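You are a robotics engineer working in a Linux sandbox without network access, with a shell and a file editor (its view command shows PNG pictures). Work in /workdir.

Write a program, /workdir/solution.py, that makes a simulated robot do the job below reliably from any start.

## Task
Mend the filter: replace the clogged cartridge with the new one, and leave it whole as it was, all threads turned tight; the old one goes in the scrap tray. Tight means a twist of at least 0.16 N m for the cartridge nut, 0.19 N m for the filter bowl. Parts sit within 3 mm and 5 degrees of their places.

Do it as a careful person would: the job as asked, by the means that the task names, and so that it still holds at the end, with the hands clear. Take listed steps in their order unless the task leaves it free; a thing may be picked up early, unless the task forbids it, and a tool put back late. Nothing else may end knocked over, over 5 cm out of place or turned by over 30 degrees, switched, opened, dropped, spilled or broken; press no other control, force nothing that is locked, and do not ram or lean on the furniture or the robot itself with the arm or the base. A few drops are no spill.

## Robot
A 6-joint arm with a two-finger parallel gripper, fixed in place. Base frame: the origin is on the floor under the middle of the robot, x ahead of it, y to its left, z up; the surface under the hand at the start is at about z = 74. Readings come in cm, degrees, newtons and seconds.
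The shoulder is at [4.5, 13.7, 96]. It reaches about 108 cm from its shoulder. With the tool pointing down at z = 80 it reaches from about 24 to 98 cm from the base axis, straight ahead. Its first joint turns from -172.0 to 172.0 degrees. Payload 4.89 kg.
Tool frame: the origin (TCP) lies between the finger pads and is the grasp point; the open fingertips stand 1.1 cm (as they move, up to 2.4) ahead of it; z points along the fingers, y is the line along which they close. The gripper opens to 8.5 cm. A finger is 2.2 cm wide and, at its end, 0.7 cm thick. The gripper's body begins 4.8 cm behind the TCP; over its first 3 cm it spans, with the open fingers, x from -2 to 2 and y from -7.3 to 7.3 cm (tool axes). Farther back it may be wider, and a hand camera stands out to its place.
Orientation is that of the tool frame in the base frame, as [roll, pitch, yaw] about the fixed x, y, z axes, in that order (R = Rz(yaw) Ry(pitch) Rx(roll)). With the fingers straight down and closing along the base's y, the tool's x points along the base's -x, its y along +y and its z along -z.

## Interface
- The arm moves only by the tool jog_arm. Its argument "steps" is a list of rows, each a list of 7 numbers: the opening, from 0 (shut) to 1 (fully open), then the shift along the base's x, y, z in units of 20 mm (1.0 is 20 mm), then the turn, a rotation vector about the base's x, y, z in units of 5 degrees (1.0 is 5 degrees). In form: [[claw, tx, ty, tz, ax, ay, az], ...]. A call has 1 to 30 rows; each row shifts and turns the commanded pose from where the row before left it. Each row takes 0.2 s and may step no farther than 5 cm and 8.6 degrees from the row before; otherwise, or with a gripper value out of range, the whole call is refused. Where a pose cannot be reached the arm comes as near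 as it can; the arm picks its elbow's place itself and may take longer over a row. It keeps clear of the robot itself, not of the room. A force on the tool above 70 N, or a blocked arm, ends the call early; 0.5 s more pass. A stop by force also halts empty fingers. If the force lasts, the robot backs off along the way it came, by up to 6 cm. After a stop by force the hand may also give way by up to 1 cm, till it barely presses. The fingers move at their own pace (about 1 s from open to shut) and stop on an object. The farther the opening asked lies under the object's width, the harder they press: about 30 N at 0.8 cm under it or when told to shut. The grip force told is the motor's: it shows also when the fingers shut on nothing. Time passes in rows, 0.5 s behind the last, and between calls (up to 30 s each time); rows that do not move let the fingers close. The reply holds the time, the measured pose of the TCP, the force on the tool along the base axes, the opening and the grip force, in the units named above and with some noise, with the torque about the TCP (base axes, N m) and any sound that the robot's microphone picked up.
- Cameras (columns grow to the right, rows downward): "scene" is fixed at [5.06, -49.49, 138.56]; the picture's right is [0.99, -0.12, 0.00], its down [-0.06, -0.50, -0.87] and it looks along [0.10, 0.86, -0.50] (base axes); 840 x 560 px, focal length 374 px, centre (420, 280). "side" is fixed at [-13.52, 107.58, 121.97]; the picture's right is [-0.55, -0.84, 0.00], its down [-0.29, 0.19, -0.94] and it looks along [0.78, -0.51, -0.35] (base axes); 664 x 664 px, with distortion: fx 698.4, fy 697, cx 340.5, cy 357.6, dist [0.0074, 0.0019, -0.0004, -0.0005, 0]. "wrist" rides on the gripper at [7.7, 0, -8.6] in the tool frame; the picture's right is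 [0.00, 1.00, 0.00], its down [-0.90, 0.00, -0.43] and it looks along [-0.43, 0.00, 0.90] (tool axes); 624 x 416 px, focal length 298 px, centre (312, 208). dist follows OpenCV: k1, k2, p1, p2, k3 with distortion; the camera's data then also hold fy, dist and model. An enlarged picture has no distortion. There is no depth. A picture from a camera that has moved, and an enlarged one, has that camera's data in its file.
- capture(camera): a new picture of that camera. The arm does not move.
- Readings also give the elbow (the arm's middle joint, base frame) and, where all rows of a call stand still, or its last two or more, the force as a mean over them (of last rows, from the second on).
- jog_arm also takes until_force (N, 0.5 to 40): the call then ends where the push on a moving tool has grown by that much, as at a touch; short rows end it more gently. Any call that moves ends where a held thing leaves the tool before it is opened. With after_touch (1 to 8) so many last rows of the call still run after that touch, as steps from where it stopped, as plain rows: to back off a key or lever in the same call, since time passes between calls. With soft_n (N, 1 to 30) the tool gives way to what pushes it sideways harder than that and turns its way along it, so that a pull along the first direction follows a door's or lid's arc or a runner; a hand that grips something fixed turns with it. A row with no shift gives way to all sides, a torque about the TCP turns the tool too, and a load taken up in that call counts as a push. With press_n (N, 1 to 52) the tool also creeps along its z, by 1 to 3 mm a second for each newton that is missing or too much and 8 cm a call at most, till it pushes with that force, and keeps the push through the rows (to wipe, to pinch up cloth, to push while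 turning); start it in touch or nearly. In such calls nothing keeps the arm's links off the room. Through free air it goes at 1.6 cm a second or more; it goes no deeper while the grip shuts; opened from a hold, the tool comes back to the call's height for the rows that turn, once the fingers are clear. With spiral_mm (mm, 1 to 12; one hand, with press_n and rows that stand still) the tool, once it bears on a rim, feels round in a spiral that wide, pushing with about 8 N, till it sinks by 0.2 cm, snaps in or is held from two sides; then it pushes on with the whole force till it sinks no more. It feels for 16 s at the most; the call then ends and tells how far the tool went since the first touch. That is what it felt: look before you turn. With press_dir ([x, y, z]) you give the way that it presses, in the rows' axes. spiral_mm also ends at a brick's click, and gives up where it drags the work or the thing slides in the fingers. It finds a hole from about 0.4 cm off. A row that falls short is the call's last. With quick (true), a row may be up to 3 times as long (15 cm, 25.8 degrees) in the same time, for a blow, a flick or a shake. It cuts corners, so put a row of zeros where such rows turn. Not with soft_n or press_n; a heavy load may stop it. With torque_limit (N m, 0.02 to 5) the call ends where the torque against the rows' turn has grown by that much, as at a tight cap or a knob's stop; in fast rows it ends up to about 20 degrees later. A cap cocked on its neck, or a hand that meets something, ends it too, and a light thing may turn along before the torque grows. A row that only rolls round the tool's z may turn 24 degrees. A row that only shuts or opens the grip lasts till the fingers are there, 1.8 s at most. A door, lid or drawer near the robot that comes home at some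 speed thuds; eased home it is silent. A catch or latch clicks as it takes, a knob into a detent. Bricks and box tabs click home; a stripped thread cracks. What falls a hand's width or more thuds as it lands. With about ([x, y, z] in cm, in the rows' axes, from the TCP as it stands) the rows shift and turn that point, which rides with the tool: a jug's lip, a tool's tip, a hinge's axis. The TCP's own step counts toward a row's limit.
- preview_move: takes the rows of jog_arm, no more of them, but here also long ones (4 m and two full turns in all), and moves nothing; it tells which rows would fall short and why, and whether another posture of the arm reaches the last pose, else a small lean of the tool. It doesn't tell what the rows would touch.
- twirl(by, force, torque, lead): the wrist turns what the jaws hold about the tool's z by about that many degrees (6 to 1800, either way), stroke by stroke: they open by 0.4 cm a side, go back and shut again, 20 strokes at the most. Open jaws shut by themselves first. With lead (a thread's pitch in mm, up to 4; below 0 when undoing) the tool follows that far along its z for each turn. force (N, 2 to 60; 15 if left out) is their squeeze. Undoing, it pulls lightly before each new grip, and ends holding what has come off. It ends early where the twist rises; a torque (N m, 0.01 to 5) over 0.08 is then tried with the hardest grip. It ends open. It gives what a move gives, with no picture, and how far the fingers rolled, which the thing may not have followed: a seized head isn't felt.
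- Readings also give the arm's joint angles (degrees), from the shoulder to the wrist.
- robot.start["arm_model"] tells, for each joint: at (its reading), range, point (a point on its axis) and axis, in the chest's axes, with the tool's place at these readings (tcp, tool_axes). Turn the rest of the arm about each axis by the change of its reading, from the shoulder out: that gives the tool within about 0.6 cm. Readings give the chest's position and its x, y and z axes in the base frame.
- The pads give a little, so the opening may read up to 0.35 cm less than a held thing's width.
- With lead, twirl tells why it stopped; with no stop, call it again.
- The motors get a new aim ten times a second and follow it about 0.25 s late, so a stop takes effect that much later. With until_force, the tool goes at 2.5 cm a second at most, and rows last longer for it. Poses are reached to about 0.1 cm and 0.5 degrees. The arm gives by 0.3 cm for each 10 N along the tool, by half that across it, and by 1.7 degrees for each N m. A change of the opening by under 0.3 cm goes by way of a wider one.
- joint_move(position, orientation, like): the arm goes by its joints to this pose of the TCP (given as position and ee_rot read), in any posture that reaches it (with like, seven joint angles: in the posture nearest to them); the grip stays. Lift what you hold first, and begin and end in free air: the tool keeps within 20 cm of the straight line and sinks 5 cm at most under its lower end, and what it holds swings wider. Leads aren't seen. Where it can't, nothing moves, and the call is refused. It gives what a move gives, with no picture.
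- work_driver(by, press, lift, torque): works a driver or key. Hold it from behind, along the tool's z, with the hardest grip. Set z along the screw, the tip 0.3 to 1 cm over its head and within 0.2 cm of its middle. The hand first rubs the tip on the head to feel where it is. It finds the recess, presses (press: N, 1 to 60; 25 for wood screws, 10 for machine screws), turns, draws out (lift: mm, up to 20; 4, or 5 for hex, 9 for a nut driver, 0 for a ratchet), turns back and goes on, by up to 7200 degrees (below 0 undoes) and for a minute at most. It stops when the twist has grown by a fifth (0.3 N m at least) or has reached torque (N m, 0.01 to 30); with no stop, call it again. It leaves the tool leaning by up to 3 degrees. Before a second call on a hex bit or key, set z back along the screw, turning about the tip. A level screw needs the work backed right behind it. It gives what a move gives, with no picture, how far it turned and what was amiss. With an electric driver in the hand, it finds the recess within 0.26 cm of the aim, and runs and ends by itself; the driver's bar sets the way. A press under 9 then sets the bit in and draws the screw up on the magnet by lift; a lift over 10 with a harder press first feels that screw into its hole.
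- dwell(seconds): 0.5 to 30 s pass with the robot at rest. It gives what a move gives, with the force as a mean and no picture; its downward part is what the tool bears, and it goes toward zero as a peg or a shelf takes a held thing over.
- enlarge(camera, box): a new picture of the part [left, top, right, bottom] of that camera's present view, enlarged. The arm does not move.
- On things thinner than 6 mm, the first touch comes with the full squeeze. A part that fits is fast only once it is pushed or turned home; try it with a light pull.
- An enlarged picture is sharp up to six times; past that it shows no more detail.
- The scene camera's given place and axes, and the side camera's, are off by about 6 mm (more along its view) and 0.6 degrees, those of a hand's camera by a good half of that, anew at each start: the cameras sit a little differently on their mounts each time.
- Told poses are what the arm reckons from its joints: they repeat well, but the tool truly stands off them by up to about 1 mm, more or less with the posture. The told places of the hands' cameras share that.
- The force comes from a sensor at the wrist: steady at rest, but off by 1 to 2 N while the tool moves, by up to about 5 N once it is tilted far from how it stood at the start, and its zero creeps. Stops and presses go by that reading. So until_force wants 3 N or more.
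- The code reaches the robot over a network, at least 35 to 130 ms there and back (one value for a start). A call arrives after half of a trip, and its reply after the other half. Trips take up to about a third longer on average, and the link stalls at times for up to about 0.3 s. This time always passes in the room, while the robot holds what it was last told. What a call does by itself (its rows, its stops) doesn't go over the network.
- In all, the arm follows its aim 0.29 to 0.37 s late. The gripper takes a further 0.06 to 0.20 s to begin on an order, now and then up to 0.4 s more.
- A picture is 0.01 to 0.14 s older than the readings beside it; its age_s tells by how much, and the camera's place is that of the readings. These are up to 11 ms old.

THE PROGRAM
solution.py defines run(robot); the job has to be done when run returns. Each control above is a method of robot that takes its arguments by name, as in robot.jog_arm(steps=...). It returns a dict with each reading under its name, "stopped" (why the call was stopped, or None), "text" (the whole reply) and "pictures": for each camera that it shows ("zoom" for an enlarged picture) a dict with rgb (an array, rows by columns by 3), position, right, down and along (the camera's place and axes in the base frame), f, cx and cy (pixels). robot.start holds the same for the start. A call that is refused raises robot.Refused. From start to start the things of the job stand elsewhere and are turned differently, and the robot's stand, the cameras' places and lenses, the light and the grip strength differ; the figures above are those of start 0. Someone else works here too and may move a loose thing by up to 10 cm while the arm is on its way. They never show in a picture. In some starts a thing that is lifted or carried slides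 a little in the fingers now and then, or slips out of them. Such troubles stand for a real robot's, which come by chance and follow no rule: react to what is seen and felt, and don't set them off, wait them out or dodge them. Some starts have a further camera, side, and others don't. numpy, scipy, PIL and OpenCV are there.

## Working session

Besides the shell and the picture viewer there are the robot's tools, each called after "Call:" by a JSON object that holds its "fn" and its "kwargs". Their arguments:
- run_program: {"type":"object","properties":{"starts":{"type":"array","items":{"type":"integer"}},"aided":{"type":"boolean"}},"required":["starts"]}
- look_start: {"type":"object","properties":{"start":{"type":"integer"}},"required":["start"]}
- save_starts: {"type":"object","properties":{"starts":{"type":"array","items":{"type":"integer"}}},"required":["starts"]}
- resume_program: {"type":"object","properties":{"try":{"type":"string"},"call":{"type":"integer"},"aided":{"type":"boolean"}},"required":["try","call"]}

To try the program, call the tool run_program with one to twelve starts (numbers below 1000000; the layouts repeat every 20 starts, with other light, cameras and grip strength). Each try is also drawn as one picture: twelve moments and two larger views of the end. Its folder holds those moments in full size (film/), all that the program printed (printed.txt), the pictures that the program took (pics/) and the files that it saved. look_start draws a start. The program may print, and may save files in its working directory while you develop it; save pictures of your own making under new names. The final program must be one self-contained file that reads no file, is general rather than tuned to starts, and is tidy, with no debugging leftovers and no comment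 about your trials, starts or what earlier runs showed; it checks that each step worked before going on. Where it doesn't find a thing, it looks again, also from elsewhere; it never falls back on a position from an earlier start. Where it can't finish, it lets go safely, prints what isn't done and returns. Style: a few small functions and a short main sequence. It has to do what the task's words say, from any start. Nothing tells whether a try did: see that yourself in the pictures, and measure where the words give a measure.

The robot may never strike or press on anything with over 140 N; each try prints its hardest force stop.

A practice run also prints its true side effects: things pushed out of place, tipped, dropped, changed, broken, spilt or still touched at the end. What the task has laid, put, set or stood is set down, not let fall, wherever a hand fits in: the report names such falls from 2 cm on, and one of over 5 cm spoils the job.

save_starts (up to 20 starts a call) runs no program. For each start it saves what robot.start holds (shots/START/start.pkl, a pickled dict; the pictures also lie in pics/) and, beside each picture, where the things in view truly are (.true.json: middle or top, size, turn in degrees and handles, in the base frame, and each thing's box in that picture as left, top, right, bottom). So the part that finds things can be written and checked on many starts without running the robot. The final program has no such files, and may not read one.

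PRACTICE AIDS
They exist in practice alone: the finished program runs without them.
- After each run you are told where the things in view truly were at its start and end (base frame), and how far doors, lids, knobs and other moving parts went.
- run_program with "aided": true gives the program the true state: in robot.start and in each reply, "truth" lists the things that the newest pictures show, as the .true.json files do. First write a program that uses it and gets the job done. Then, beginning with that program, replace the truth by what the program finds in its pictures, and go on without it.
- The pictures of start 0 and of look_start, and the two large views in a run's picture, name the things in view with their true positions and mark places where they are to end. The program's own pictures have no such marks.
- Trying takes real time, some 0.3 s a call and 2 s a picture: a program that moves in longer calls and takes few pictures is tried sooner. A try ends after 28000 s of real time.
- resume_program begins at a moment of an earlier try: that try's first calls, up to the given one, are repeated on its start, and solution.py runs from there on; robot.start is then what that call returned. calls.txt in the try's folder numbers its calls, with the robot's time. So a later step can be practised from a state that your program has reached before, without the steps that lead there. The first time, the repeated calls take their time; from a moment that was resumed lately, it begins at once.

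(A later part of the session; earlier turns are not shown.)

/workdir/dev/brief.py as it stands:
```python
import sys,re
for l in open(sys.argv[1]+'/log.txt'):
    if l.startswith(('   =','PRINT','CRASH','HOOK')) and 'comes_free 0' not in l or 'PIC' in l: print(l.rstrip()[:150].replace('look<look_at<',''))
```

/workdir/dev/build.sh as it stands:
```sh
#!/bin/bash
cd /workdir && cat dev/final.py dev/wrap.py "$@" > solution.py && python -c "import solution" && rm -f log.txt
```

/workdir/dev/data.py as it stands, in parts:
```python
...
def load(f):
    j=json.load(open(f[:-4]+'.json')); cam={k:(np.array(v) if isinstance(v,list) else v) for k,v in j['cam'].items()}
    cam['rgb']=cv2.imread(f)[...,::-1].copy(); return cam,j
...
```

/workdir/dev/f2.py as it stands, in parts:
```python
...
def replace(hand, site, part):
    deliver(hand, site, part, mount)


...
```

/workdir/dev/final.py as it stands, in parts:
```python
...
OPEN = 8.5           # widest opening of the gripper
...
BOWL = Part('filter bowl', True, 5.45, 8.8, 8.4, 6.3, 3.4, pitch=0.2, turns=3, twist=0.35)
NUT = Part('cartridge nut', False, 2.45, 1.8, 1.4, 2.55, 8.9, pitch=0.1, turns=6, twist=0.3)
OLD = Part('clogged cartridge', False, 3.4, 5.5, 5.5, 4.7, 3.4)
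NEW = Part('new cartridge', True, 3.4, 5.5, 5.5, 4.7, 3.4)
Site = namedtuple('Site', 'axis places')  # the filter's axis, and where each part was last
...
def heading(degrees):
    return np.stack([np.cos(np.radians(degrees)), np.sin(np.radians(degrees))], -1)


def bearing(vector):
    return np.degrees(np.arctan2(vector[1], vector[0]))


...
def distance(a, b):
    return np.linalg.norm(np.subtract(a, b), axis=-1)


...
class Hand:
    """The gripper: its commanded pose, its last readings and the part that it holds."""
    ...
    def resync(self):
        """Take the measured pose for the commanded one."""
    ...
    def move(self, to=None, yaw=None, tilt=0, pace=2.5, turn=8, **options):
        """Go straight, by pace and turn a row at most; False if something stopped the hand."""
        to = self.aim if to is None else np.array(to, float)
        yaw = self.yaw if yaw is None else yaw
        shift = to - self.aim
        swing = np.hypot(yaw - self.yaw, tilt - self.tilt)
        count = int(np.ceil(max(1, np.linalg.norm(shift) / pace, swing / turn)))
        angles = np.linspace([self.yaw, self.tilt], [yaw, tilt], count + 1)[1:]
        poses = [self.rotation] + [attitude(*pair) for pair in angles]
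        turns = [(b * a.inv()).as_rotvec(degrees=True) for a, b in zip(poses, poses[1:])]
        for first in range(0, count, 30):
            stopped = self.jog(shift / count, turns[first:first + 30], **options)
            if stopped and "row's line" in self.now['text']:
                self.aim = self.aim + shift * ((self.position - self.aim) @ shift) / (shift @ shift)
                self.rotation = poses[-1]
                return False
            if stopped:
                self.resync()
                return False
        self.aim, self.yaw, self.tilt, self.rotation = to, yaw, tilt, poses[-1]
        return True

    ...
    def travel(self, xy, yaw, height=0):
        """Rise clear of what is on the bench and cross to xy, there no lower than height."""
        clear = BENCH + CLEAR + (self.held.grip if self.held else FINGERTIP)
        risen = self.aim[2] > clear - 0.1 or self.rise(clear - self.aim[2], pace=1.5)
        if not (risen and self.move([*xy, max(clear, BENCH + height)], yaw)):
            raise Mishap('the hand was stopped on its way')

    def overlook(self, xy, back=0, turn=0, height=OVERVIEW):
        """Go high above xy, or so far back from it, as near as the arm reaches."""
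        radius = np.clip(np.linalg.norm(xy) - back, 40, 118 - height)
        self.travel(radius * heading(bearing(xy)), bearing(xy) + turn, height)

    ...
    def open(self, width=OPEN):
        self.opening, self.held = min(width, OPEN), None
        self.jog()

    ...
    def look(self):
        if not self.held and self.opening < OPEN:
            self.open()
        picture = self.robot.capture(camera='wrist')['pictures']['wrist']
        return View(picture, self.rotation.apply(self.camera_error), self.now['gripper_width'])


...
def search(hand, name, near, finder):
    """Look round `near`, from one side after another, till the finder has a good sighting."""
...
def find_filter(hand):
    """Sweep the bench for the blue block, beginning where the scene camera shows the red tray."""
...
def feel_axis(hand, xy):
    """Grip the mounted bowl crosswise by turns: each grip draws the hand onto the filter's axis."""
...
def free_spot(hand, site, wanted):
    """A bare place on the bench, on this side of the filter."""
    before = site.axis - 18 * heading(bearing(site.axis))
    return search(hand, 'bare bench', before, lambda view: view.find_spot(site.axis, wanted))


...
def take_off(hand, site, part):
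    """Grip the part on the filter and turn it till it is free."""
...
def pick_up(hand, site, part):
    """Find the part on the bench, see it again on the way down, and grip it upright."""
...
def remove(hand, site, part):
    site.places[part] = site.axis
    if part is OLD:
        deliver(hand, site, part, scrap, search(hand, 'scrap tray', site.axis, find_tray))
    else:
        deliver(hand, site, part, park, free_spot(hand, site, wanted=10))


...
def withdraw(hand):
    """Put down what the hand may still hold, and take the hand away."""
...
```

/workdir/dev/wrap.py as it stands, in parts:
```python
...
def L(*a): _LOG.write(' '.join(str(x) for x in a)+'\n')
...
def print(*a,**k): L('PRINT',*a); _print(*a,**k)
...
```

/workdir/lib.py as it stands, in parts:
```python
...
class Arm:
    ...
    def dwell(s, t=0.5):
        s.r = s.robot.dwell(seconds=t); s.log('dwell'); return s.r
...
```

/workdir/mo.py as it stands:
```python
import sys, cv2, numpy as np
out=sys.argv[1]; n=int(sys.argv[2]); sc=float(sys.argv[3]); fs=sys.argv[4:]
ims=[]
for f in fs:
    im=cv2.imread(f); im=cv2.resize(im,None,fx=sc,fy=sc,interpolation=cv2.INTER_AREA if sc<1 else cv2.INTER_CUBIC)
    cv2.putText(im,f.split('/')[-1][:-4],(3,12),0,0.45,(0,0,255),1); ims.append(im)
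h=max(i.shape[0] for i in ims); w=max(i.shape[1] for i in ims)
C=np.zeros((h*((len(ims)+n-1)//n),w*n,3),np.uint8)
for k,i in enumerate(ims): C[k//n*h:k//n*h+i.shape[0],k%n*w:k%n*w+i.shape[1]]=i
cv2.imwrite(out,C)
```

View /workdir/m.png

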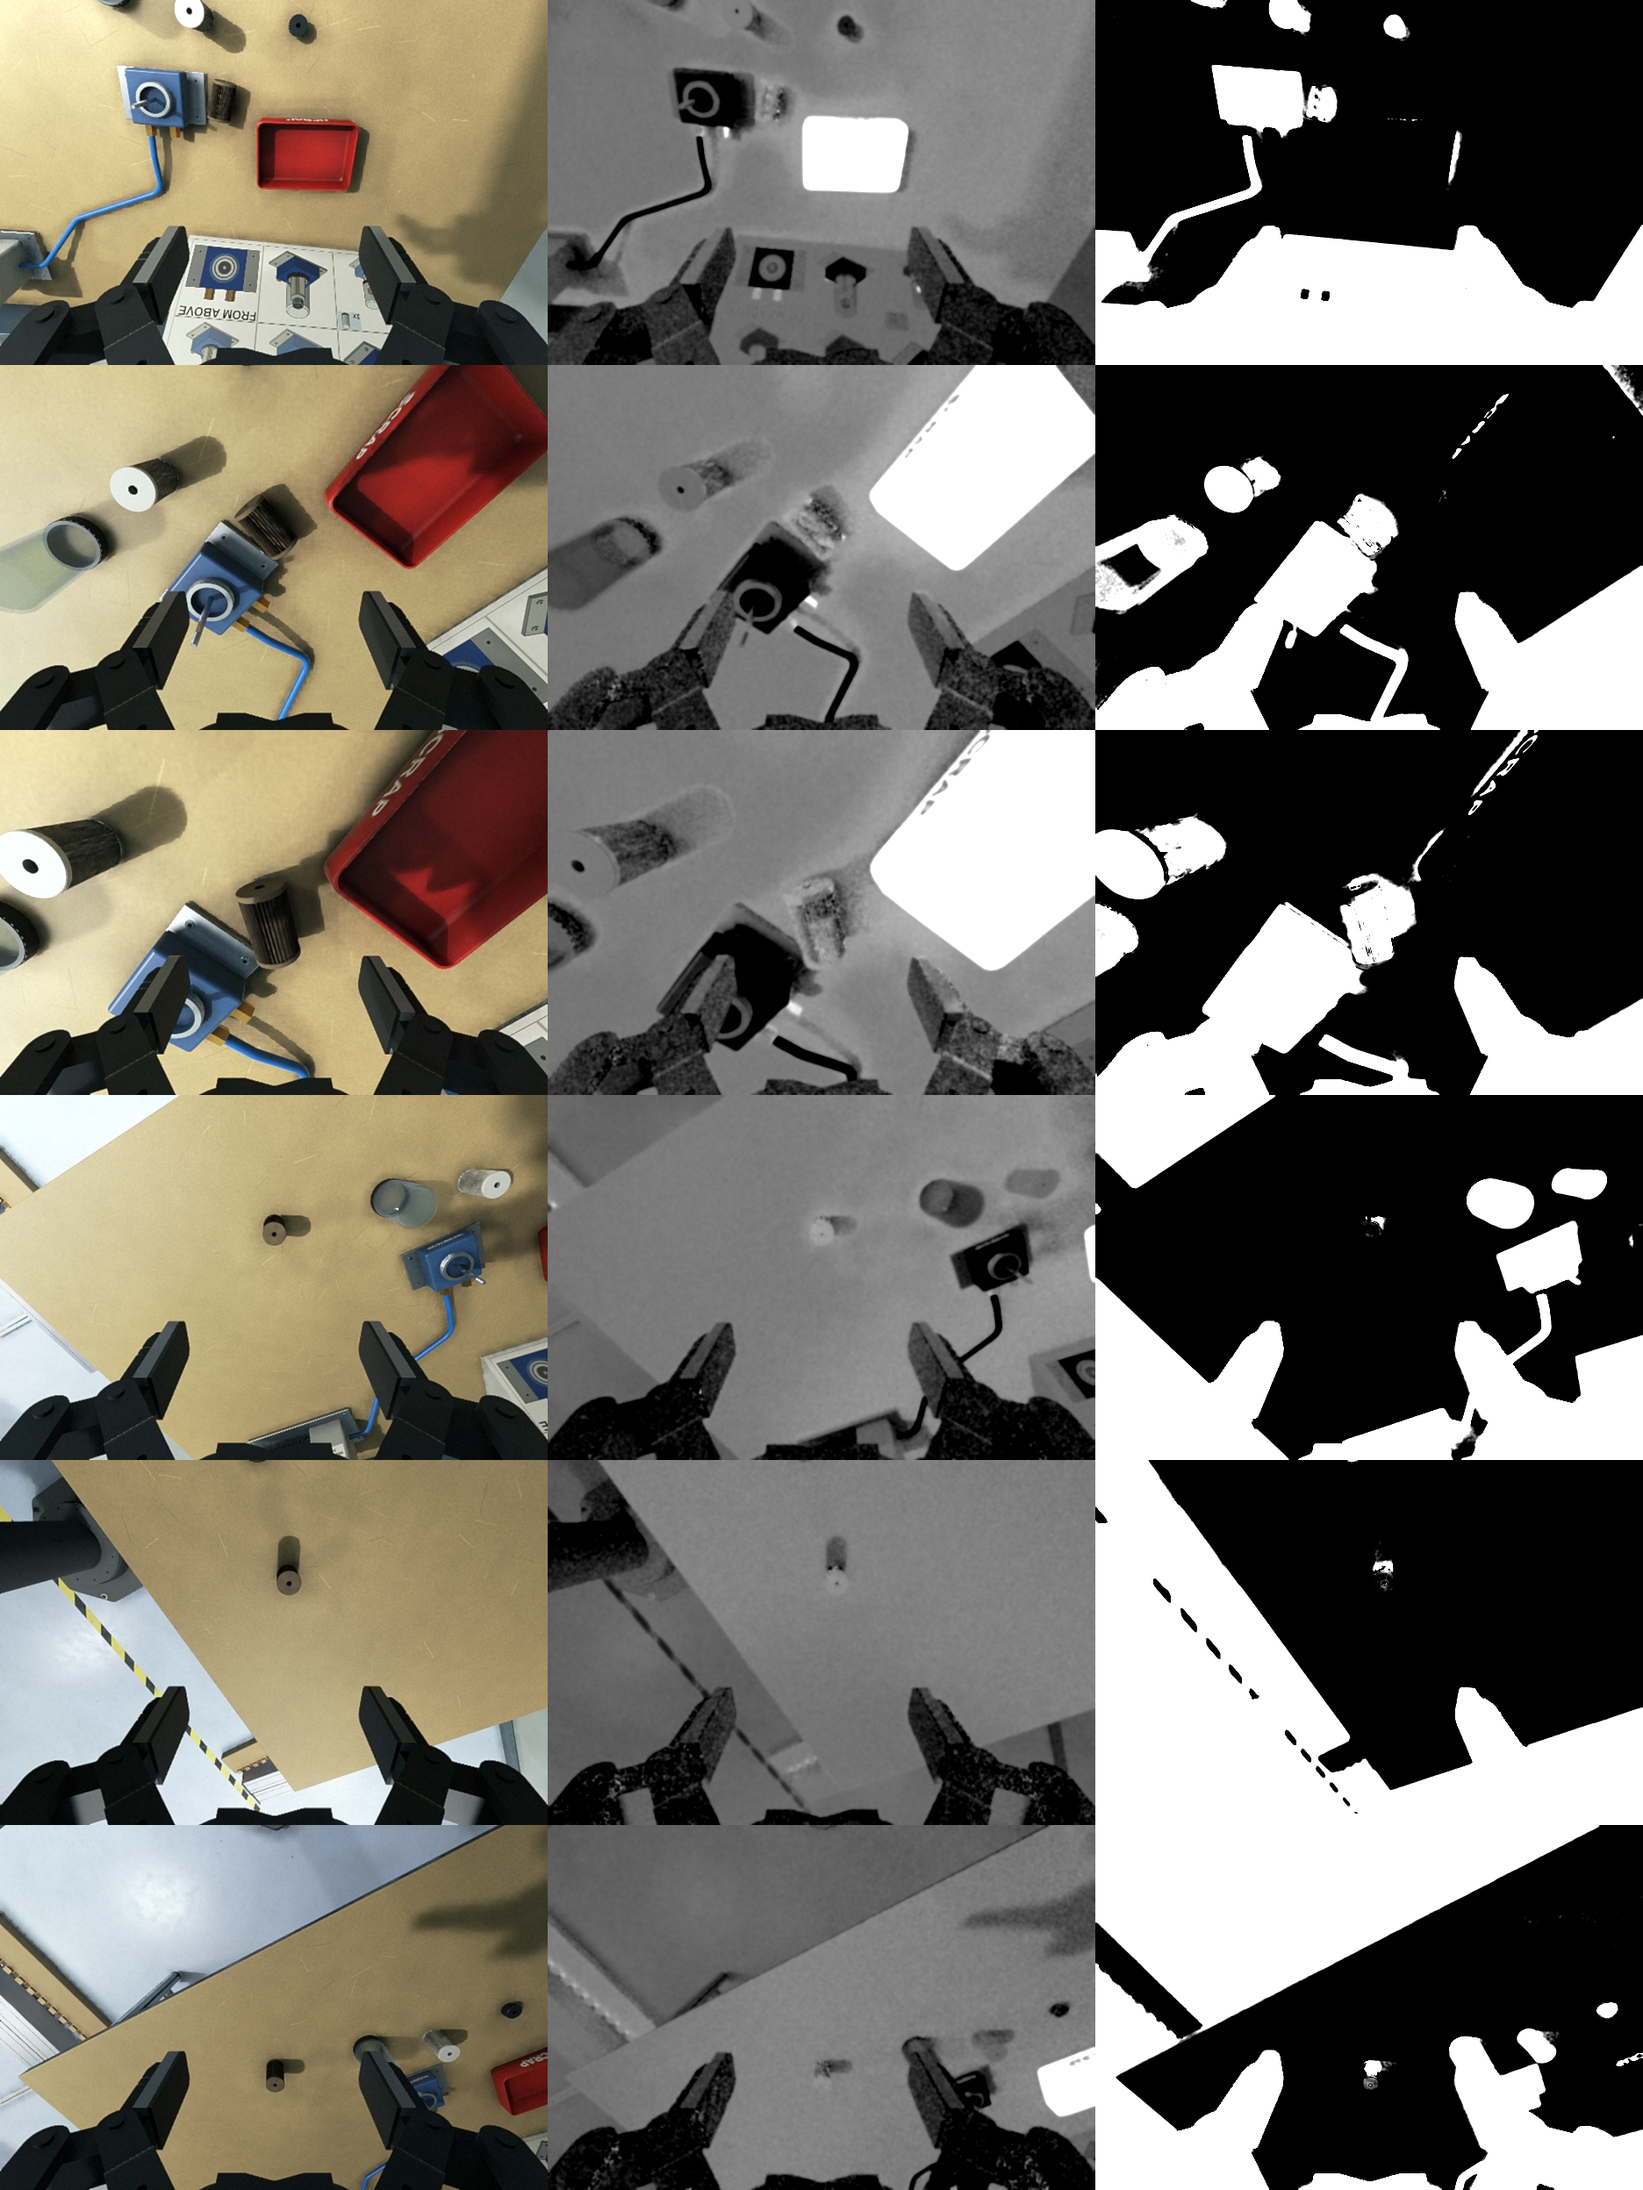

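```bash
cd /workdir && ls runs | tr '\n' ' '; ls dev; f=$(ls runs/017_start9/v_*.json | tail -1); python -c "
import json,sys
j=json.load(open('$f'))
for k,v in j['truth'].items(): print(k,v)
"; nproc; du -sh runs; df -h . | tail -1
```

```text
002_start0 003_start0 004_start0 005_start0 006_start0 007_start0 008_start0 009_start0 010_start0 011_start0 012_start0 013_start1 013_start2 013_start3 013_start4 013_start5 013_start6 013_start7 013_start8 014_start1 015_start1 016_start13 016_start2 016_start3 016_start4 016_start5 016_start6 016_start7 016_start8 017_start10 017_start11 017_start12 017_start14 017_start15 017_start16 017_start17 017_start18 017_start19 017_start22 017_start33 017_start9 018_start13 019_start13 020_start13 020_start20 020_start21 020_start23 020_start24 020_start25 020_start26 020_start27 020_start28 020_start29 020_start30 020_start31 aided.py
brief.py
build.sh
data.py
evalb.py
evalp.py
evalv.py
f2.py
final.py
showb.py
shown.py
showv.py
slips.py
stats.py
t1.py
tint.py
vis.py
wrap.py
new cartridge {'name': 'new cartridge', 'centre': [59.4, 45.2, 80.1], 'size': [3.4, 3.4, 5.5], 'yaw': 82.0, 'tilt': 0, 'foot_top_z': [77.4, 82.9]}
cartridge nut {'name': 'cartridge nut', 'centre': [59.4, 45.3, 83.8], 'size': [2.5, 2.5, 1.8], 'yaw': 47.0, 'tilt': 0, 'foot_top_z': [82.9, 84.7]}
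filter bowl {'name': 'filter bowl', 'centre': [59.4, 45.3, 81.8], 'size': [5.6, 5.5, 8.8], 'yaw': -171.0, 'tilt': 0, 'foot_top_z': [77.4, 86.2]}
clogged cartridge {'name': 'clogged cartridge', 'centre': [48.8, 65.8, 77.1], 'size': [3.4, 3.4, 5.5], 'yaw': -34.0, 'tilt': 0, 'foot_top_z': [74.4, 79.9]}
scrap {'name': 'scrap', 'top': [48.8, 65.8, 74.4], 'size': [14.4, 10.4], 'yaw': -42.0}
scrap tray {'name': 'scrap tray', 'centre': [48.8, 65.8, 75.7], 'size': [15.0, 11.0, 3.5], 'yaw': -42.0, 'tilt': 0, 'foot_top_z': [74.0, 77.5]}
leaflet {'name': 'leaflet', 'centre': [65.0, 80.1, 87.3], 'size': [42.0, 19.3, 26.5], 'yaw': -36.0, 'tilt': 0, 'foot_top_z': [74.0, 100.5]}
2
820M	runs
/dev/vda        252G  2.3G   79G   3% /
```

```bash
cd /workdir && grep -l "out of reach" runs/*/log.txt; grep -h "out of reach" runs/*/log.txt | cut -c1-260 | head; cat > dev/gather.py <<'E'

import random as _random
def _drop(hand, site, part, to, rnd):
    hand.travel(hand.aim[:2], hand.yaw)
    shift=np.r_[to-hand.aim[:2],0]; n=max(4,int(np.ceil(np.linalg.norm(shift)/2.0)))
    k=rnd.randint(1,max(1,n-2)) if part is not NEW else rnd.randint(0,max(0,n-4))
    rows=[[0 if i<k else 1,*(shift/n/2).tolist(),0,0,0] for i in range(n)]
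    L('HOOK drop',part.name,k,n)
    hand.now=hand.robot.jog_arm(steps=rows); hand.held=None; hand.opening=OPEN
    hand.now=hand.robot.dwell(seconds=4); hand.resync()
def _shots(hand, site, part, rnd):
    spy=hand.robot
    hand.overlook(site.axis,12); hand.look()
    t=spy.T.get(part.name); L('HOOK truth',t)
    if not t or t['centre'][2]<73 or not 35<np.linalg.norm(t['centre'][:2])<93: return
    xy=np.array(t['centre'][:2])
    def far(hand,part):
        for back,turn in ((0,0),(0,90),(0,-90),(22,0)):
            hand.overlook(xy+[rnd.uniform(-8,8),rnd.uniform(-8,8)],back,turn); hand.look()
    def hover(hand,part):
        for turn in (-120,0,120):
            hand.travel(xy+[rnd.uniform(-1,1),rnd.uniform(-1,1)],bearing(xy)+turn+rnd.uniform(-25,25)); hand.look()
    far(hand,part)
    if (xy-site.axis)@heading(bearing(xy))<12: hover(hand,part)
def _run(robot):
    hand=Hand(robot); rnd=_random.Random(str(robot.start['pictures']['scene']['position']))
    site=Site(feel_axis(hand,find_filter(hand)),{})
    tray=search(hand,'tray',site.axis,find_tray)
    remove(hand,site,BOWL) 
    for part in (NUT,OLD):
        to=tray if part is OLD else free_spot(hand,site,10)
        try:
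            take_off(hand,site,part); _drop(hand,site,part,to,rnd)
        except Mishap as m: L('HOOK',m)
        _shots(hand,site,part,rnd)
    for part in (NEW,BOWL):
        for p in (NUT,OLD,NEW,BOWL):
            if p.name in robot.T and (p is not NEW or part is BOWL): site.places[p]=np.array(robot.T[p.name]['centre'][:2])
        for _ in range(3):
            try:
                pick_up(hand,site,part); _drop(hand,site,part,site.axis,rnd); break
            except Mishap as m: L('HOOK',m)
        _shots(hand,site,part,rnd)
    withdraw(hand)
E
python - <<'E'
import re
s=open('/workdir/dev/final.py').read()
s=s.replace("""            if stopped:
                self.resync()
                return False
""","""            if stopped or 'out of reach' in self.now['text']:
                self.resync()
                return not stopped and distance(self.aim, to) < 1
""")
open('/workdir/dev/final.py','w').write(s)
E
dev/build.sh dev/gather.py
```

```text
runs/017_start22/log.txt
runs/020_start25/log.txt
134 move t255.2 p[88.29, 34.55, 95.87] F[-0.4, 0.2, 0.4] Tz0.01 w8.48 g0  out of reach, approached as far as the arm can: row 17 (row 17: joint 
205 cnut travel<pick_up<fetch t372.7 p[87.69, 32.17, 100.0] r[-179.9, 0.1, -145.4] F[-0.1, 0.9, 1.2] Tz0.0 w8.46 g0 out of reach, approached as far as the arm can: row 8 (row 8: joint 3 at its end (1 is at the shoulder); short
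```

Call:
{"fn": "run_program", "kwargs": {"starts": [100,101,102,103,104,105,106,107,108,109,110,111], "aided": true}}

```text
start 100: the program crashed; ended at 86 s after 39 calls; force stops 0; side effects: none; picture: runs/021_start100/film.png
truly, at the start (base frame, cm): new cartridge middle [59.7, 44.3, 76.7], turned 164.0 degrees; cartridge nut middle [62.9, 55.9, 83.8], turned -45.0 degrees; filter bowl middle [62.9, 55.9, 81.8], turned -45.0 degrees; clogged cartridge middle [62.9, 55.9, 80.1], turned -45.0 degrees; scrap top [52.3, 76.4, 74.4], turned -42.0 degrees
truly, at the end (base frame, cm): new cartridge middle [59.7, 44.3, 76.7], turned 164.0 degrees; cartridge nut middle [62.9, 55.9, 83.8], turned -45.0 degrees; filter bowl middle [62.9, 55.9, 81.8], turned -45.0 degrees; clogged cartridge middle [62.9, 55.9, 80.1], turned -45.0 degrees; scrap top [52.3, 76.4, 74.4], turned -42.0 degrees
Traceback (most recent call last):
  File "solution.py", line 703, in run
    try: _run(spy)
         ~~~~^^^^^
  File "solution.py", line 731, in _run
    site=Site(feel_axis(hand,find_filter(hand)),{})
                             ~~~~~~~~~~~^^^^^^
  File "solution.py", line 693, in call
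    t=_time.process_time(); r=f(*a,**k)
                              ~^^^^^^^^
  File "solution.py", line 338, in find_filter
    block = find_block(hand, radius * heading(first + swing), 0, OVERVIEW + 5)
  File "solution.py", line 325, in find_block
    hand.overlook(xy, turn=turn, height=height)
    ~~~~~~~~~~~~~^^^^^^^^^^^^^^^^^^^^^^^^^^^^^^
  File "solution.py", line 281, in overlook
    self.travel(radius * heading(bearing(xy)), bearing(xy) + turn, height)
    ~~~~~~~~~~~^^^^^^^^^^^^^^^^^^^^^^^^^^^^^^^^^^^^^^^^^^^^^^^^^^^^^^^^^^^
  File "solution.py", line 276, in travel
    raise Mishap('the hand was stopped on its way')
<run_path>.Mishap: the hand was stopped on its way

start 101: the program crashed; ended at 200 s after 97 calls; force stops 0; side effects: vf bowl is still touched; picture: runs/021_start101/film.png
truly, at the start (base frame, cm): new cartridge middle [79.4, 37.8, 76.7], turned 1.0 degrees; cartridge nut middle [62.9, 41.7, 83.8], turned -45.0 degrees; filter bowl middle [62.9, 41.7, 81.8], turned -45.0 degrees; clogged cartridge middle [62.9, 41.7, 80.1], turned -45.0 degrees; scrap top [52.3, 62.2, 74.4], turned -42.0 degrees
truly, at the end (base frame, cm): new cartridge middle [79.4, 37.8, 76.7], turned 1.0 degrees; cartridge nut middle [62.9, 41.7, 83.8], turned -45.0 degrees; filter bowl middle [53.9, 31.2, 78.4], turned 4.0 degrees; clogged cartridge middle [62.9, 41.7, 80.1], turned -45.0 degrees; scrap top [52.3, 62.2, 74.4], turned -42.0 degrees; scrap tray middle [52.3, 62.2, 75.7], turned -42.0 degrees
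filter bowl: something is in its way
filter bowl: something is in its way
filter bowl: something is in its way
filter bowl: something is in its way
filter bowl: something is in its way
filter bowl: something is in its way
filter bowl: something is in its way
filter bowl: something is in its way
filter bowl: something is in its way
filter bowl: something is in its way
Traceback (most recent call last):
  File "solution.py", line 703, in run
    try: _run(spy)
         ~~~~^^^^^
  File "solution.py", line 733, in _run
    remove(hand,site,BOWL)
    ~~~~~~^^^^^^^^^^^^^^^^
  File "solution.py", line 622, in remove
    deliver(hand, site, part, park, free_spot(hand, site, wanted=10))
    ~~~~~~~^^^^^^^^^^^^^^^^^^^^^^^^^^^^^^^^^^^^^^^^^^^^^^^^^^^^^^^^^^
  File "solution.py", line 614, in deliver
    raise Stuck(f'the {part.name} does not go to its place')
<run_path>.Stuck: the filter bowl does not go to its place

start 102: the program ran to its end; ended at 415 s after 229 calls; force stops 0; side effects: vf nut on the floor; vf old was dropped, not set down; picture: runs/021_start102/film.png
truly, at the start (base frame, cm): new cartridge middle [89.3, 33.8, 76.7], turned 28.0 degrees; cartridge nut middle [70.0, 41.7, 83.8], turned -45.0 degrees; filter bowl middle [70.0, 41.7, 81.8], turned -45.0 degrees; clogged cartridge middle [70.0, 41.7, 80.1], turned -45.0 degrees; scrap top [59.4, 62.2, 74.4], turned -42.0 degrees
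truly, at the end (base frame, cm): new cartridge middle [85.7, 41.0, 75.7], turned -36.0 degrees; cartridge nut middle [-61.0, 138.7, 1.3], turned 161.0 degrees; filter bowl middle [62.4, 32.4, 76.8], turned -22.0 degrees; clogged cartridge middle [54.5, 63.4, 76.1], turned -132.0 degrees

start 103: the program ran to its end; ended at 421 s after 229 calls; force stops 0; side effects: vf nut on the floor; vf old was dropped, not set down; picture: runs/021_start103/film.png
truly, at the start (base frame, cm): new cartridge middle [69.4, 24.3, 76.7], turned -125.0 degrees; cartridge nut middle [66.5, 45.3, 83.8], turned -45.0 degrees; filter bowl middle [66.5, 45.3, 81.8], turned -45.0 degrees; clogged cartridge middle [66.5, 45.3, 80.1], turned -45.0 degrees; scrap top [55.9, 65.8, 74.4], turned -42.0 degrees
truly, at the end (base frame, cm): new cartridge middle [61.8, 10.0, 75.7], turned 157.0 degrees; cartridge nut middle [30.6, 10.3, 0.9], turned 124.0 degrees; filter bowl middle [59.9, 39.3, 78.4], turned 4.0 degrees; clogged cartridge middle [73.2, 63.9, 75.7], turned -149.0 degrees; scrap top [55.6, 66.0, 74.4], turned -43.0 degrees

start 104: the program ran to its end; ended at 551 s after 284 calls; force stops 0; side effects: vf old was dropped, not set down; picture: runs/021_start104/film.png
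truly, at the start (base frame, cm): new cartridge middle [84.3, 40.1, 76.7], turned 127.0 degrees; cartridge nut middle [66.5, 45.3, 83.8], turned -45.0 degrees; filter bowl middle [66.5, 45.3, 81.8], turned -45.0 degrees; clogged cartridge middle [66.5, 45.3, 80.1], turned -45.0 degrees; scrap top [55.9, 65.8, 74.4], turned -42.0 degrees
truly, at the end (base frame, cm): new cartridge middle [73.6, 26.6, 75.7], turned 158.0 degrees; cartridge nut middle [62.3, 58.4, 74.9], turned -43.0 degrees; filter bowl middle [56.5, 42.4, 76.8], turned 111.0 degrees; clogged cartridge middle [50.4, 68.2, 77.1], turned 148.0 degrees; scrap top [55.7, 65.9, 74.4], turned -43.0 degrees

start 105: the program ran to its end; ended at 486 s after 264 calls; force stops 0; side effects: vf old was dropped, not set down; picture: runs/021_start105/film.png
truly, at the start (base frame, cm): new cartridge middle [71.3, 35.8, 76.7], turned 94.0 degrees; cartridge nut middle [77.1, 41.7, 83.8], turned -45.0 degrees; filter bowl middle [77.1, 41.7, 81.8], turned -45.0 degrees; clogged cartridge middle [77.1, 41.7, 80.1], turned -45.0 degrees; scrap top [66.5, 62.2, 74.4], turned -42.0 degrees
truly, at the end (base frame, cm): new cartridge middle [69.6, 34.5, 76.7], turned 43.0 degrees; cartridge nut middle [59.1, 19.7, 74.9], turned 40.0 degrees; filter bowl middle [42.5, 24.3, 76.7], turned 96.0 degrees; clogged cartridge middle [68.9, 57.2, 77.1], turned -53.0 degrees; scrap top [66.5, 62.2, 74.4], turned -42.0 degrees

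start 106: the program ran to its end; ended at 508 s after 272 calls; force stops 0; side effects: vf old was dropped, not set down; picture: runs/021_start106/film.png
truly, at the start (base frame, cm): new cartridge middle [78.2, 31.6, 76.7], turned 150.0 degrees; cartridge nut middle [70.0, 48.8, 83.8], turned -45.0 degrees; filter bowl middle [70.0, 48.8, 81.8], turned -45.0 degrees; clogged cartridge middle [70.0, 48.8, 80.1], turned -45.0 degrees; scrap top [59.4, 69.3, 74.4], turned -42.0 degrees; scrap tray middle [59.4, 69.3, 75.7], turned -42.0 degrees
truly, at the end (base frame, cm): new cartridge middle [73.8, 28.7, 76.7], turned 178.0 degrees; cartridge nut middle [54.9, 55.6, 74.9], turned 67.0 degrees; filter bowl middle [62.0, 42.8, 76.8], turned -53.0 degrees; clogged cartridge middle [60.6, 66.2, 77.1], turned -78.0 degrees

start 107: the program ran to its end; ended at 490 s after 259 calls; force stops 0; side effects: vf old was dropped, not set down; picture: runs/021_start107/film.png
truly, at the start (base frame, cm): new cartridge middle [75.4, 30.4, 76.7], turned 71.0 degrees; cartridge nut middle [62.9, 41.7, 83.8], turned -45.0 degrees; filter bowl middle [62.9, 41.7, 81.8], turned -45.0 degrees; clogged cartridge middle [62.9, 41.7, 80.1], turned -45.0 degrees; scrap top [52.3, 62.2, 74.4], turned -42.0 degrees; scrap tray middle [52.3, 62.2, 75.7], turned -42.0 degrees
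truly, at the end (base frame, cm): new cartridge middle [71.9, 33.9, 76.7], turned 82.0 degrees; cartridge nut middle [41.1, 40.1, 74.9], turned 177.0 degrees; filter bowl middle [53.8, 25.9, 76.8], turned -8.0 degrees; clogged cartridge middle [54.9, 58.4, 77.1], turned -54.0 degrees; scrap top [52.3, 62.2, 74.4], turned -42.0 degrees

start 108: the program ran to its end; ended at 502 s after 259 calls; force stops 0; side effects: vf nut on the floor; vf old was dropped, not set down; picture: runs/021_start108/film.png
truly, at the start (base frame, cm): new cartridge middle [50.4, 42.6, 76.7], turned 165.0 degrees; cartridge nut middle [62.9, 34.7, 83.8], turned -45.0 degrees; filter bowl middle [62.9, 34.7, 81.8], turned -45.0 degrees; clogged cartridge middle [62.9, 34.7, 80.1], turned -45.0 degrees
truly, at the end (base frame, cm): new cartridge middle [42.4, 32.4, 75.6], turned 44.0 degrees; cartridge nut middle [-29.7, 52.2, 0.9], turned -48.0 degrees; filter bowl middle [49.5, 32.0, 76.8], turned 138.0 degrees; clogged cartridge middle [51.1, 60.0, 77.5], turned 111.0 degrees; scrap top [52.3, 55.2, 74.4], turned -42.0 degrees

start 109: the program ran to its end; ended at 470 s after 262 calls; force stops 0; side effects: vf old was dropped, not set down; picture: runs/021_start109/film.png
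truly, at the start (base frame, cm): new cartridge middle [51.1, 36.7, 76.7], turned 43.0 degrees; cartridge nut middle [59.4, 45.3, 83.8], turned -45.0 degrees; filter bowl middle [59.4, 45.3, 81.8], turned -45.0 degrees; clogged cartridge middle [59.4, 45.3, 80.1], turned -45.0 degrees; scrap top [48.8, 65.8, 74.4], turned -42.0 degrees; scrap tray middle [48.8, 65.8, 75.7], turned -42.0 degrees
truly, at the end (base frame, cm): new cartridge middle [54.3, 40.5, 76.7], turned 32.0 degrees; cartridge nut middle [63.6, 23.8, 74.9], turned 31.0 degrees; filter bowl middle [47.8, 39.0, 76.8], turned 24.0 degrees; clogged cartridge middle [48.9, 61.8, 77.1], turned -50.0 degrees; scrap top [48.8, 65.8, 74.4], turned -42.0 degrees

start 110: the program crashed; ended at 73 s after 34 calls; force stops 0; side effects: none; picture: runs/021_start110/film.png
truly, at the start (base frame, cm): new cartridge middle [48.7, 31.0, 76.7], turned 91.0 degrees; cartridge nut middle [55.8, 41.7, 83.8], turned -45.0 degrees; filter bowl middle [55.8, 41.7, 81.8], turned -45.0 degrees; clogged cartridge middle [55.8, 41.7, 80.1], turned -45.0 degrees; scrap top [45.2, 62.2, 74.4], turned -42.0 degrees; scrap tray middle [45.2, 62.2, 75.7], turned -42.0 degrees; leaflet middle [64.1, 74.1, 87.3], turned -39.0 degrees
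truly, at the end (base frame, cm): new cartridge middle [48.7, 31.0, 76.7], turned 91.0 degrees; cartridge nut middle [55.8, 41.7, 83.8], turned -45.0 degrees; filter bowl middle [55.8, 41.7, 81.8], turned -45.0 degrees; clogged cartridge middle [55.8, 41.7, 80.1], turned -45.0 degrees; scrap top [45.2, 62.2, 74.4], turned -42.0 degrees
Traceback (most recent call last):
  File "solution.py", line 703, in run
    try: _run(spy)
         ~~~~^^^^^
  File "solution.py", line 731, in _run
    site=Site(feel_axis(hand,find_filter(hand)),{})
                             ~~~~~~~~~~~^^^^^^
  File "solution.py", line 693, in call
    t=_time.process_time(); r=f(*a,**k)
                              ~^^^^^^^^
  File "solution.py", line 338, in find_filter
    block = find_block(hand, radius * heading(first + swing), 0, OVERVIEW + 5)
  File "solution.py", line 325, in find_block
    hand.overlook(xy, turn=turn, height=height)
    ~~~~~~~~~~~~~^^^^^^^^^^^^^^^^^^^^^^^^^^^^^^
  File "solution.py", line 281, in overlook
    self.travel(radius * heading(bearing(xy)), bearing(xy) + turn, height)
    ~~~~~~~~~~~^^^^^^^^^^^^^^^^^^^^^^^^^^^^^^^^^^^^^^^^^^^^^^^^^^^^^^^^^^^
  File "solution.py", line 276, in travel
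    raise Mishap('the hand was stopped on its way')
<run_path>.Mishap: the hand was stopped on its way

start 111: the program ran to its end; ended at 490 s after 245 calls; force stops 0; side effects: vf bowl on the floor; vf old was dropped, not set down; picture: runs/021_start111/film.png
truly, at the start (base frame, cm): new cartridge middle [54.7, 49.1, 76.7], turned -136.0 degrees; cartridge nut middle [66.4, 52.4, 83.8], turned -45.0 degrees; filter bowl middle [66.4, 52.4, 81.8], turned -45.0 degrees; clogged cartridge middle [66.4, 52.4, 80.1], turned -45.0 degrees; scrap top [55.8, 72.9, 74.4], turned -42.0 degrees
truly, at the end (base frame, cm): new cartridge middle [38.1, 45.5, 75.7], turned 155.0 degrees; cartridge nut middle [59.2, 56.9, 74.9], turned 62.0 degrees; filter bowl middle [64.3, 12.5, 2.8], turned -175.0 degrees; clogged cartridge middle [52.8, 71.8, 76.0], turned -120.0 degrees; scrap top [55.8, 73.0, 74.4], turned -42.0 degrees
```

```bash
cd /workdir && python dev/brief.py runs/021_start100 | head -50; python dev/brief.py runs/021_start110 | head -30;  awk '$1>=66 && $1<=80' runs/021_start101/log.txt | cut -c1-300; python mo.py m.png 3 1 $(ls runs/021_start100/v_*.png | head -3) $(ls runs/021_start110/v_*.png | head -3)
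```

```text
3  look<find_block<find_filter PIC
   = find_box [0.96, [63.4, 55.9], None] cpu0.0
5  look<find_block<find_filter PIC
   = find_box [0, None, None] cpu0.0
7  look<find_block<find_filter PIC
   = find_box [0.9, [62.15, 56.63], None] cpu0.0
9  look<find_block<find_filter PIC
   = find_box [0.84, [63.4, 55.8], None] cpu0.0
11  look<find_block<find_filter PIC
   = find_box [0, None, None] cpu0.0
13  look<find_block<find_filter PIC
   = find_box [0.96, [62.87, 56.02], None] cpu0.0
15  look<find_block<find_filter PIC
   = find_box [0.8, [63.14, 56.05], None] cpu0.0
17  look<find_block<find_filter PIC
   = find_box [0, None, None] cpu0.0
19  look<find_block<find_filter PIC
   = find_box [0.93, [62.26, 56.58], None] cpu0.0
21  look<find_block<find_filter PIC
   = find_box [0.68, [62.86, 56.1], None] cpu0.0
23  look<find_block<find_filter PIC
   = find_box [0, None, None] cpu0.0
25  look<find_block<find_filter PIC
   = find_box [0.92, [62.25, 56.49], None] cpu0.0
27  look<find_block<find_filter PIC
   = find_box [0.6, [69.37, 89.71], None] cpu0.0
29  look<find_block<find_filter PIC
   = find_box [0.88, [62.74, 56.94], None] cpu0.0
31  look<find_block<find_filter PIC
   = find_box [0, None, None] cpu0.0
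33  look<find_block<find_filter PIC
   = find_box [0.97, [62.84, 55.93], None] cpu0.0
36  look<find_block<find_filter PIC
   = find_box [0, None, None] cpu0.0
38  look<find_block<find_filter PIC
   = find_box [0, None, None] cpu0.0
CRASH Traceback (most recent call last):
3  look<find_block<find_filter PIC
   = find_box [0.86, [56.01, 42.41], None] cpu0.0
5  look<find_block<find_filter PIC
   = find_box [0.94, [55.37, 42.18], None] cpu0.0
7  look<find_block<find_filter PIC
   = find_box [0.33, [73.56, 61.37], None] cpu0.0
9  look<find_block<find_filter PIC
   = find_box [0.86, [56.24, 42.17], None] cpu0.0
11  look<find_block<find_filter PIC
   = find_box [0.96, [55.38, 42.24], None] cpu0.0
13  look<find_block<find_filter PIC
   = find_box [0.33, [73.56, 61.38], None] cpu0.0
15  look<find_block<find_filter PIC
   = find_box [0, None, None] cpu0.0
17  look<find_block<find_filter PIC
   = find_box [0.79, [56.5, 42.67], None] cpu0.0
19  look<find_block<find_filter PIC
   = find_box [0, None, None] cpu0.0
21  look<find_block<find_filter PIC
   = find_box [0.33, [73.45, 61.3], None] cpu0.0
23  look<find_block<find_filter PIC
   = find_box [0, None, None] cpu0.0
25  look<find_block<find_filter PIC
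   = find_box [0.86, [55.79, 42.72], None] cpu0.0
27  look<find_block<find_filter PIC
   = find_box [0.95, [55.43, 42.17], None] cpu0.0
29  look<find_block<find_filter PIC
   = find_box [0.32, [73.62, 61.3], None] cpu0.0
31  look<find_block<find_filter PIC
   = find_box [0, None, None] cpu0.0
66 filterbowl stroke<take_off<fetch t113.2 p[62.81, 41.72, 84.23] r[-179.9, 0.1, 5.5] F[0.9, 0.3, 2.8] Tz-0.03 w5.49 g37
67 filterbowl comes_free<take_off<fetch t114.1 p[62.81, 41.7, 84.65] r[-179.9, 0.2, 5.3] F[0.0, -0.1, -0.9] Tz-0.02 w5.49 g37
68 filterbowl travel<set_down<park t116.0 p[62.81, 41.7, 93.68] r[-179.9, 0.2, 5.3] F[0.1, -0.3, -0.7] Tz-0.01 w5.43 g30
69 filterbowl travel<set_down<park t120.7 p[54.04, 31.25, 93.67] r[179.9, 0.0, -150.0] F[0.2, -0.4, -0.6] Tz0.01 w5.4 g34
70 filterbowl lower<set_down<park t126.0 p[54.03, 31.32, 82.78] r[179.9, 0.0, -149.9] F[-0.1, -0.3, 1.0] Tz0.01 w5.4 g35 stopped in row 23: the force on the tool changed by as much as was asked; the commanded pose now lies on the r
71 filterbowl travel<set_down<park t128.3 p[53.96, 31.29, 93.81] r[179.9, 0.0, -149.9] F[0.1, -0.5, -0.5] Tz-0.01 w5.4 g35
72 filterbowl travel<set_down<park t129.2 p[53.97, 31.29, 93.78] r[179.9, 0.0, -149.9] F[0.21, -0.54, -0.78] Tz-0.01 w5.4 g35
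73 filterbowl lower<set_down<park t134.6 p[54.03, 31.31, 82.74] r[179.9, 0.1, -149.9] F[0.0, -0.2, 0.0] Tz0.0 w5.4 g35 stopped in row 23: the force on the tool changed by as much as was asked; the commanded pose now lies on the r
74 filterbowl travel<set_down<park t136.9 p[54.04, 31.26, 93.81] r[179.9, 0.0, -149.9] F[0.2, -0.3, -0.9] Tz-0.01 w5.4 g35
75 filterbowl travel<set_down<park t137.8 p[54.05, 31.25, 93.79] r[179.9, 0.0, -149.9] F[0.06, -0.38, -0.79] Tz-0.01 w5.4 g35
76 filterbowl lower<set_down<park t143.0 p[54.08, 31.3, 83.35] r[180.0, 0.1, -149.9] F[-0.4, -0.6, 0.4] Tz0.01 w5.4 g35 stopped in row 23: the force on the tool changed by as much as was asked; the commanded pose now lies on the r
77 filterbowl travel<set_down<park t145.1 p[53.98, 31.29, 93.81] r[179.9, 0.0, -149.9] F[0.3, 0.0, -0.8] Tz-0.02 w5.4 g35
78 filterbowl travel<set_down<park t146.0 p[53.99, 31.29, 93.8] r[179.9, 0.0, -149.9] F[0.3, -0.07, -0.73] Tz-0.01 w5.4 g35
79 filterbowl lower<set_down<park t151.2 p[54.06, 31.27, 83.33] r[179.9, 0.1, -149.9] F[-0.4, -0.7, 1.0] Tz0.01 w5.4 g35 stopped in row 23: the force on the tool changed by as much as was asked; the commanded pose now lies on the r
80 filterbowl travel<set_down<park t153.3 p[54.01, 31.27, 93.83] r[179.9, 0.0, -149.9] F[-0.1, -0.2, -0.9] Tz-0.02 w5.4 g35
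```

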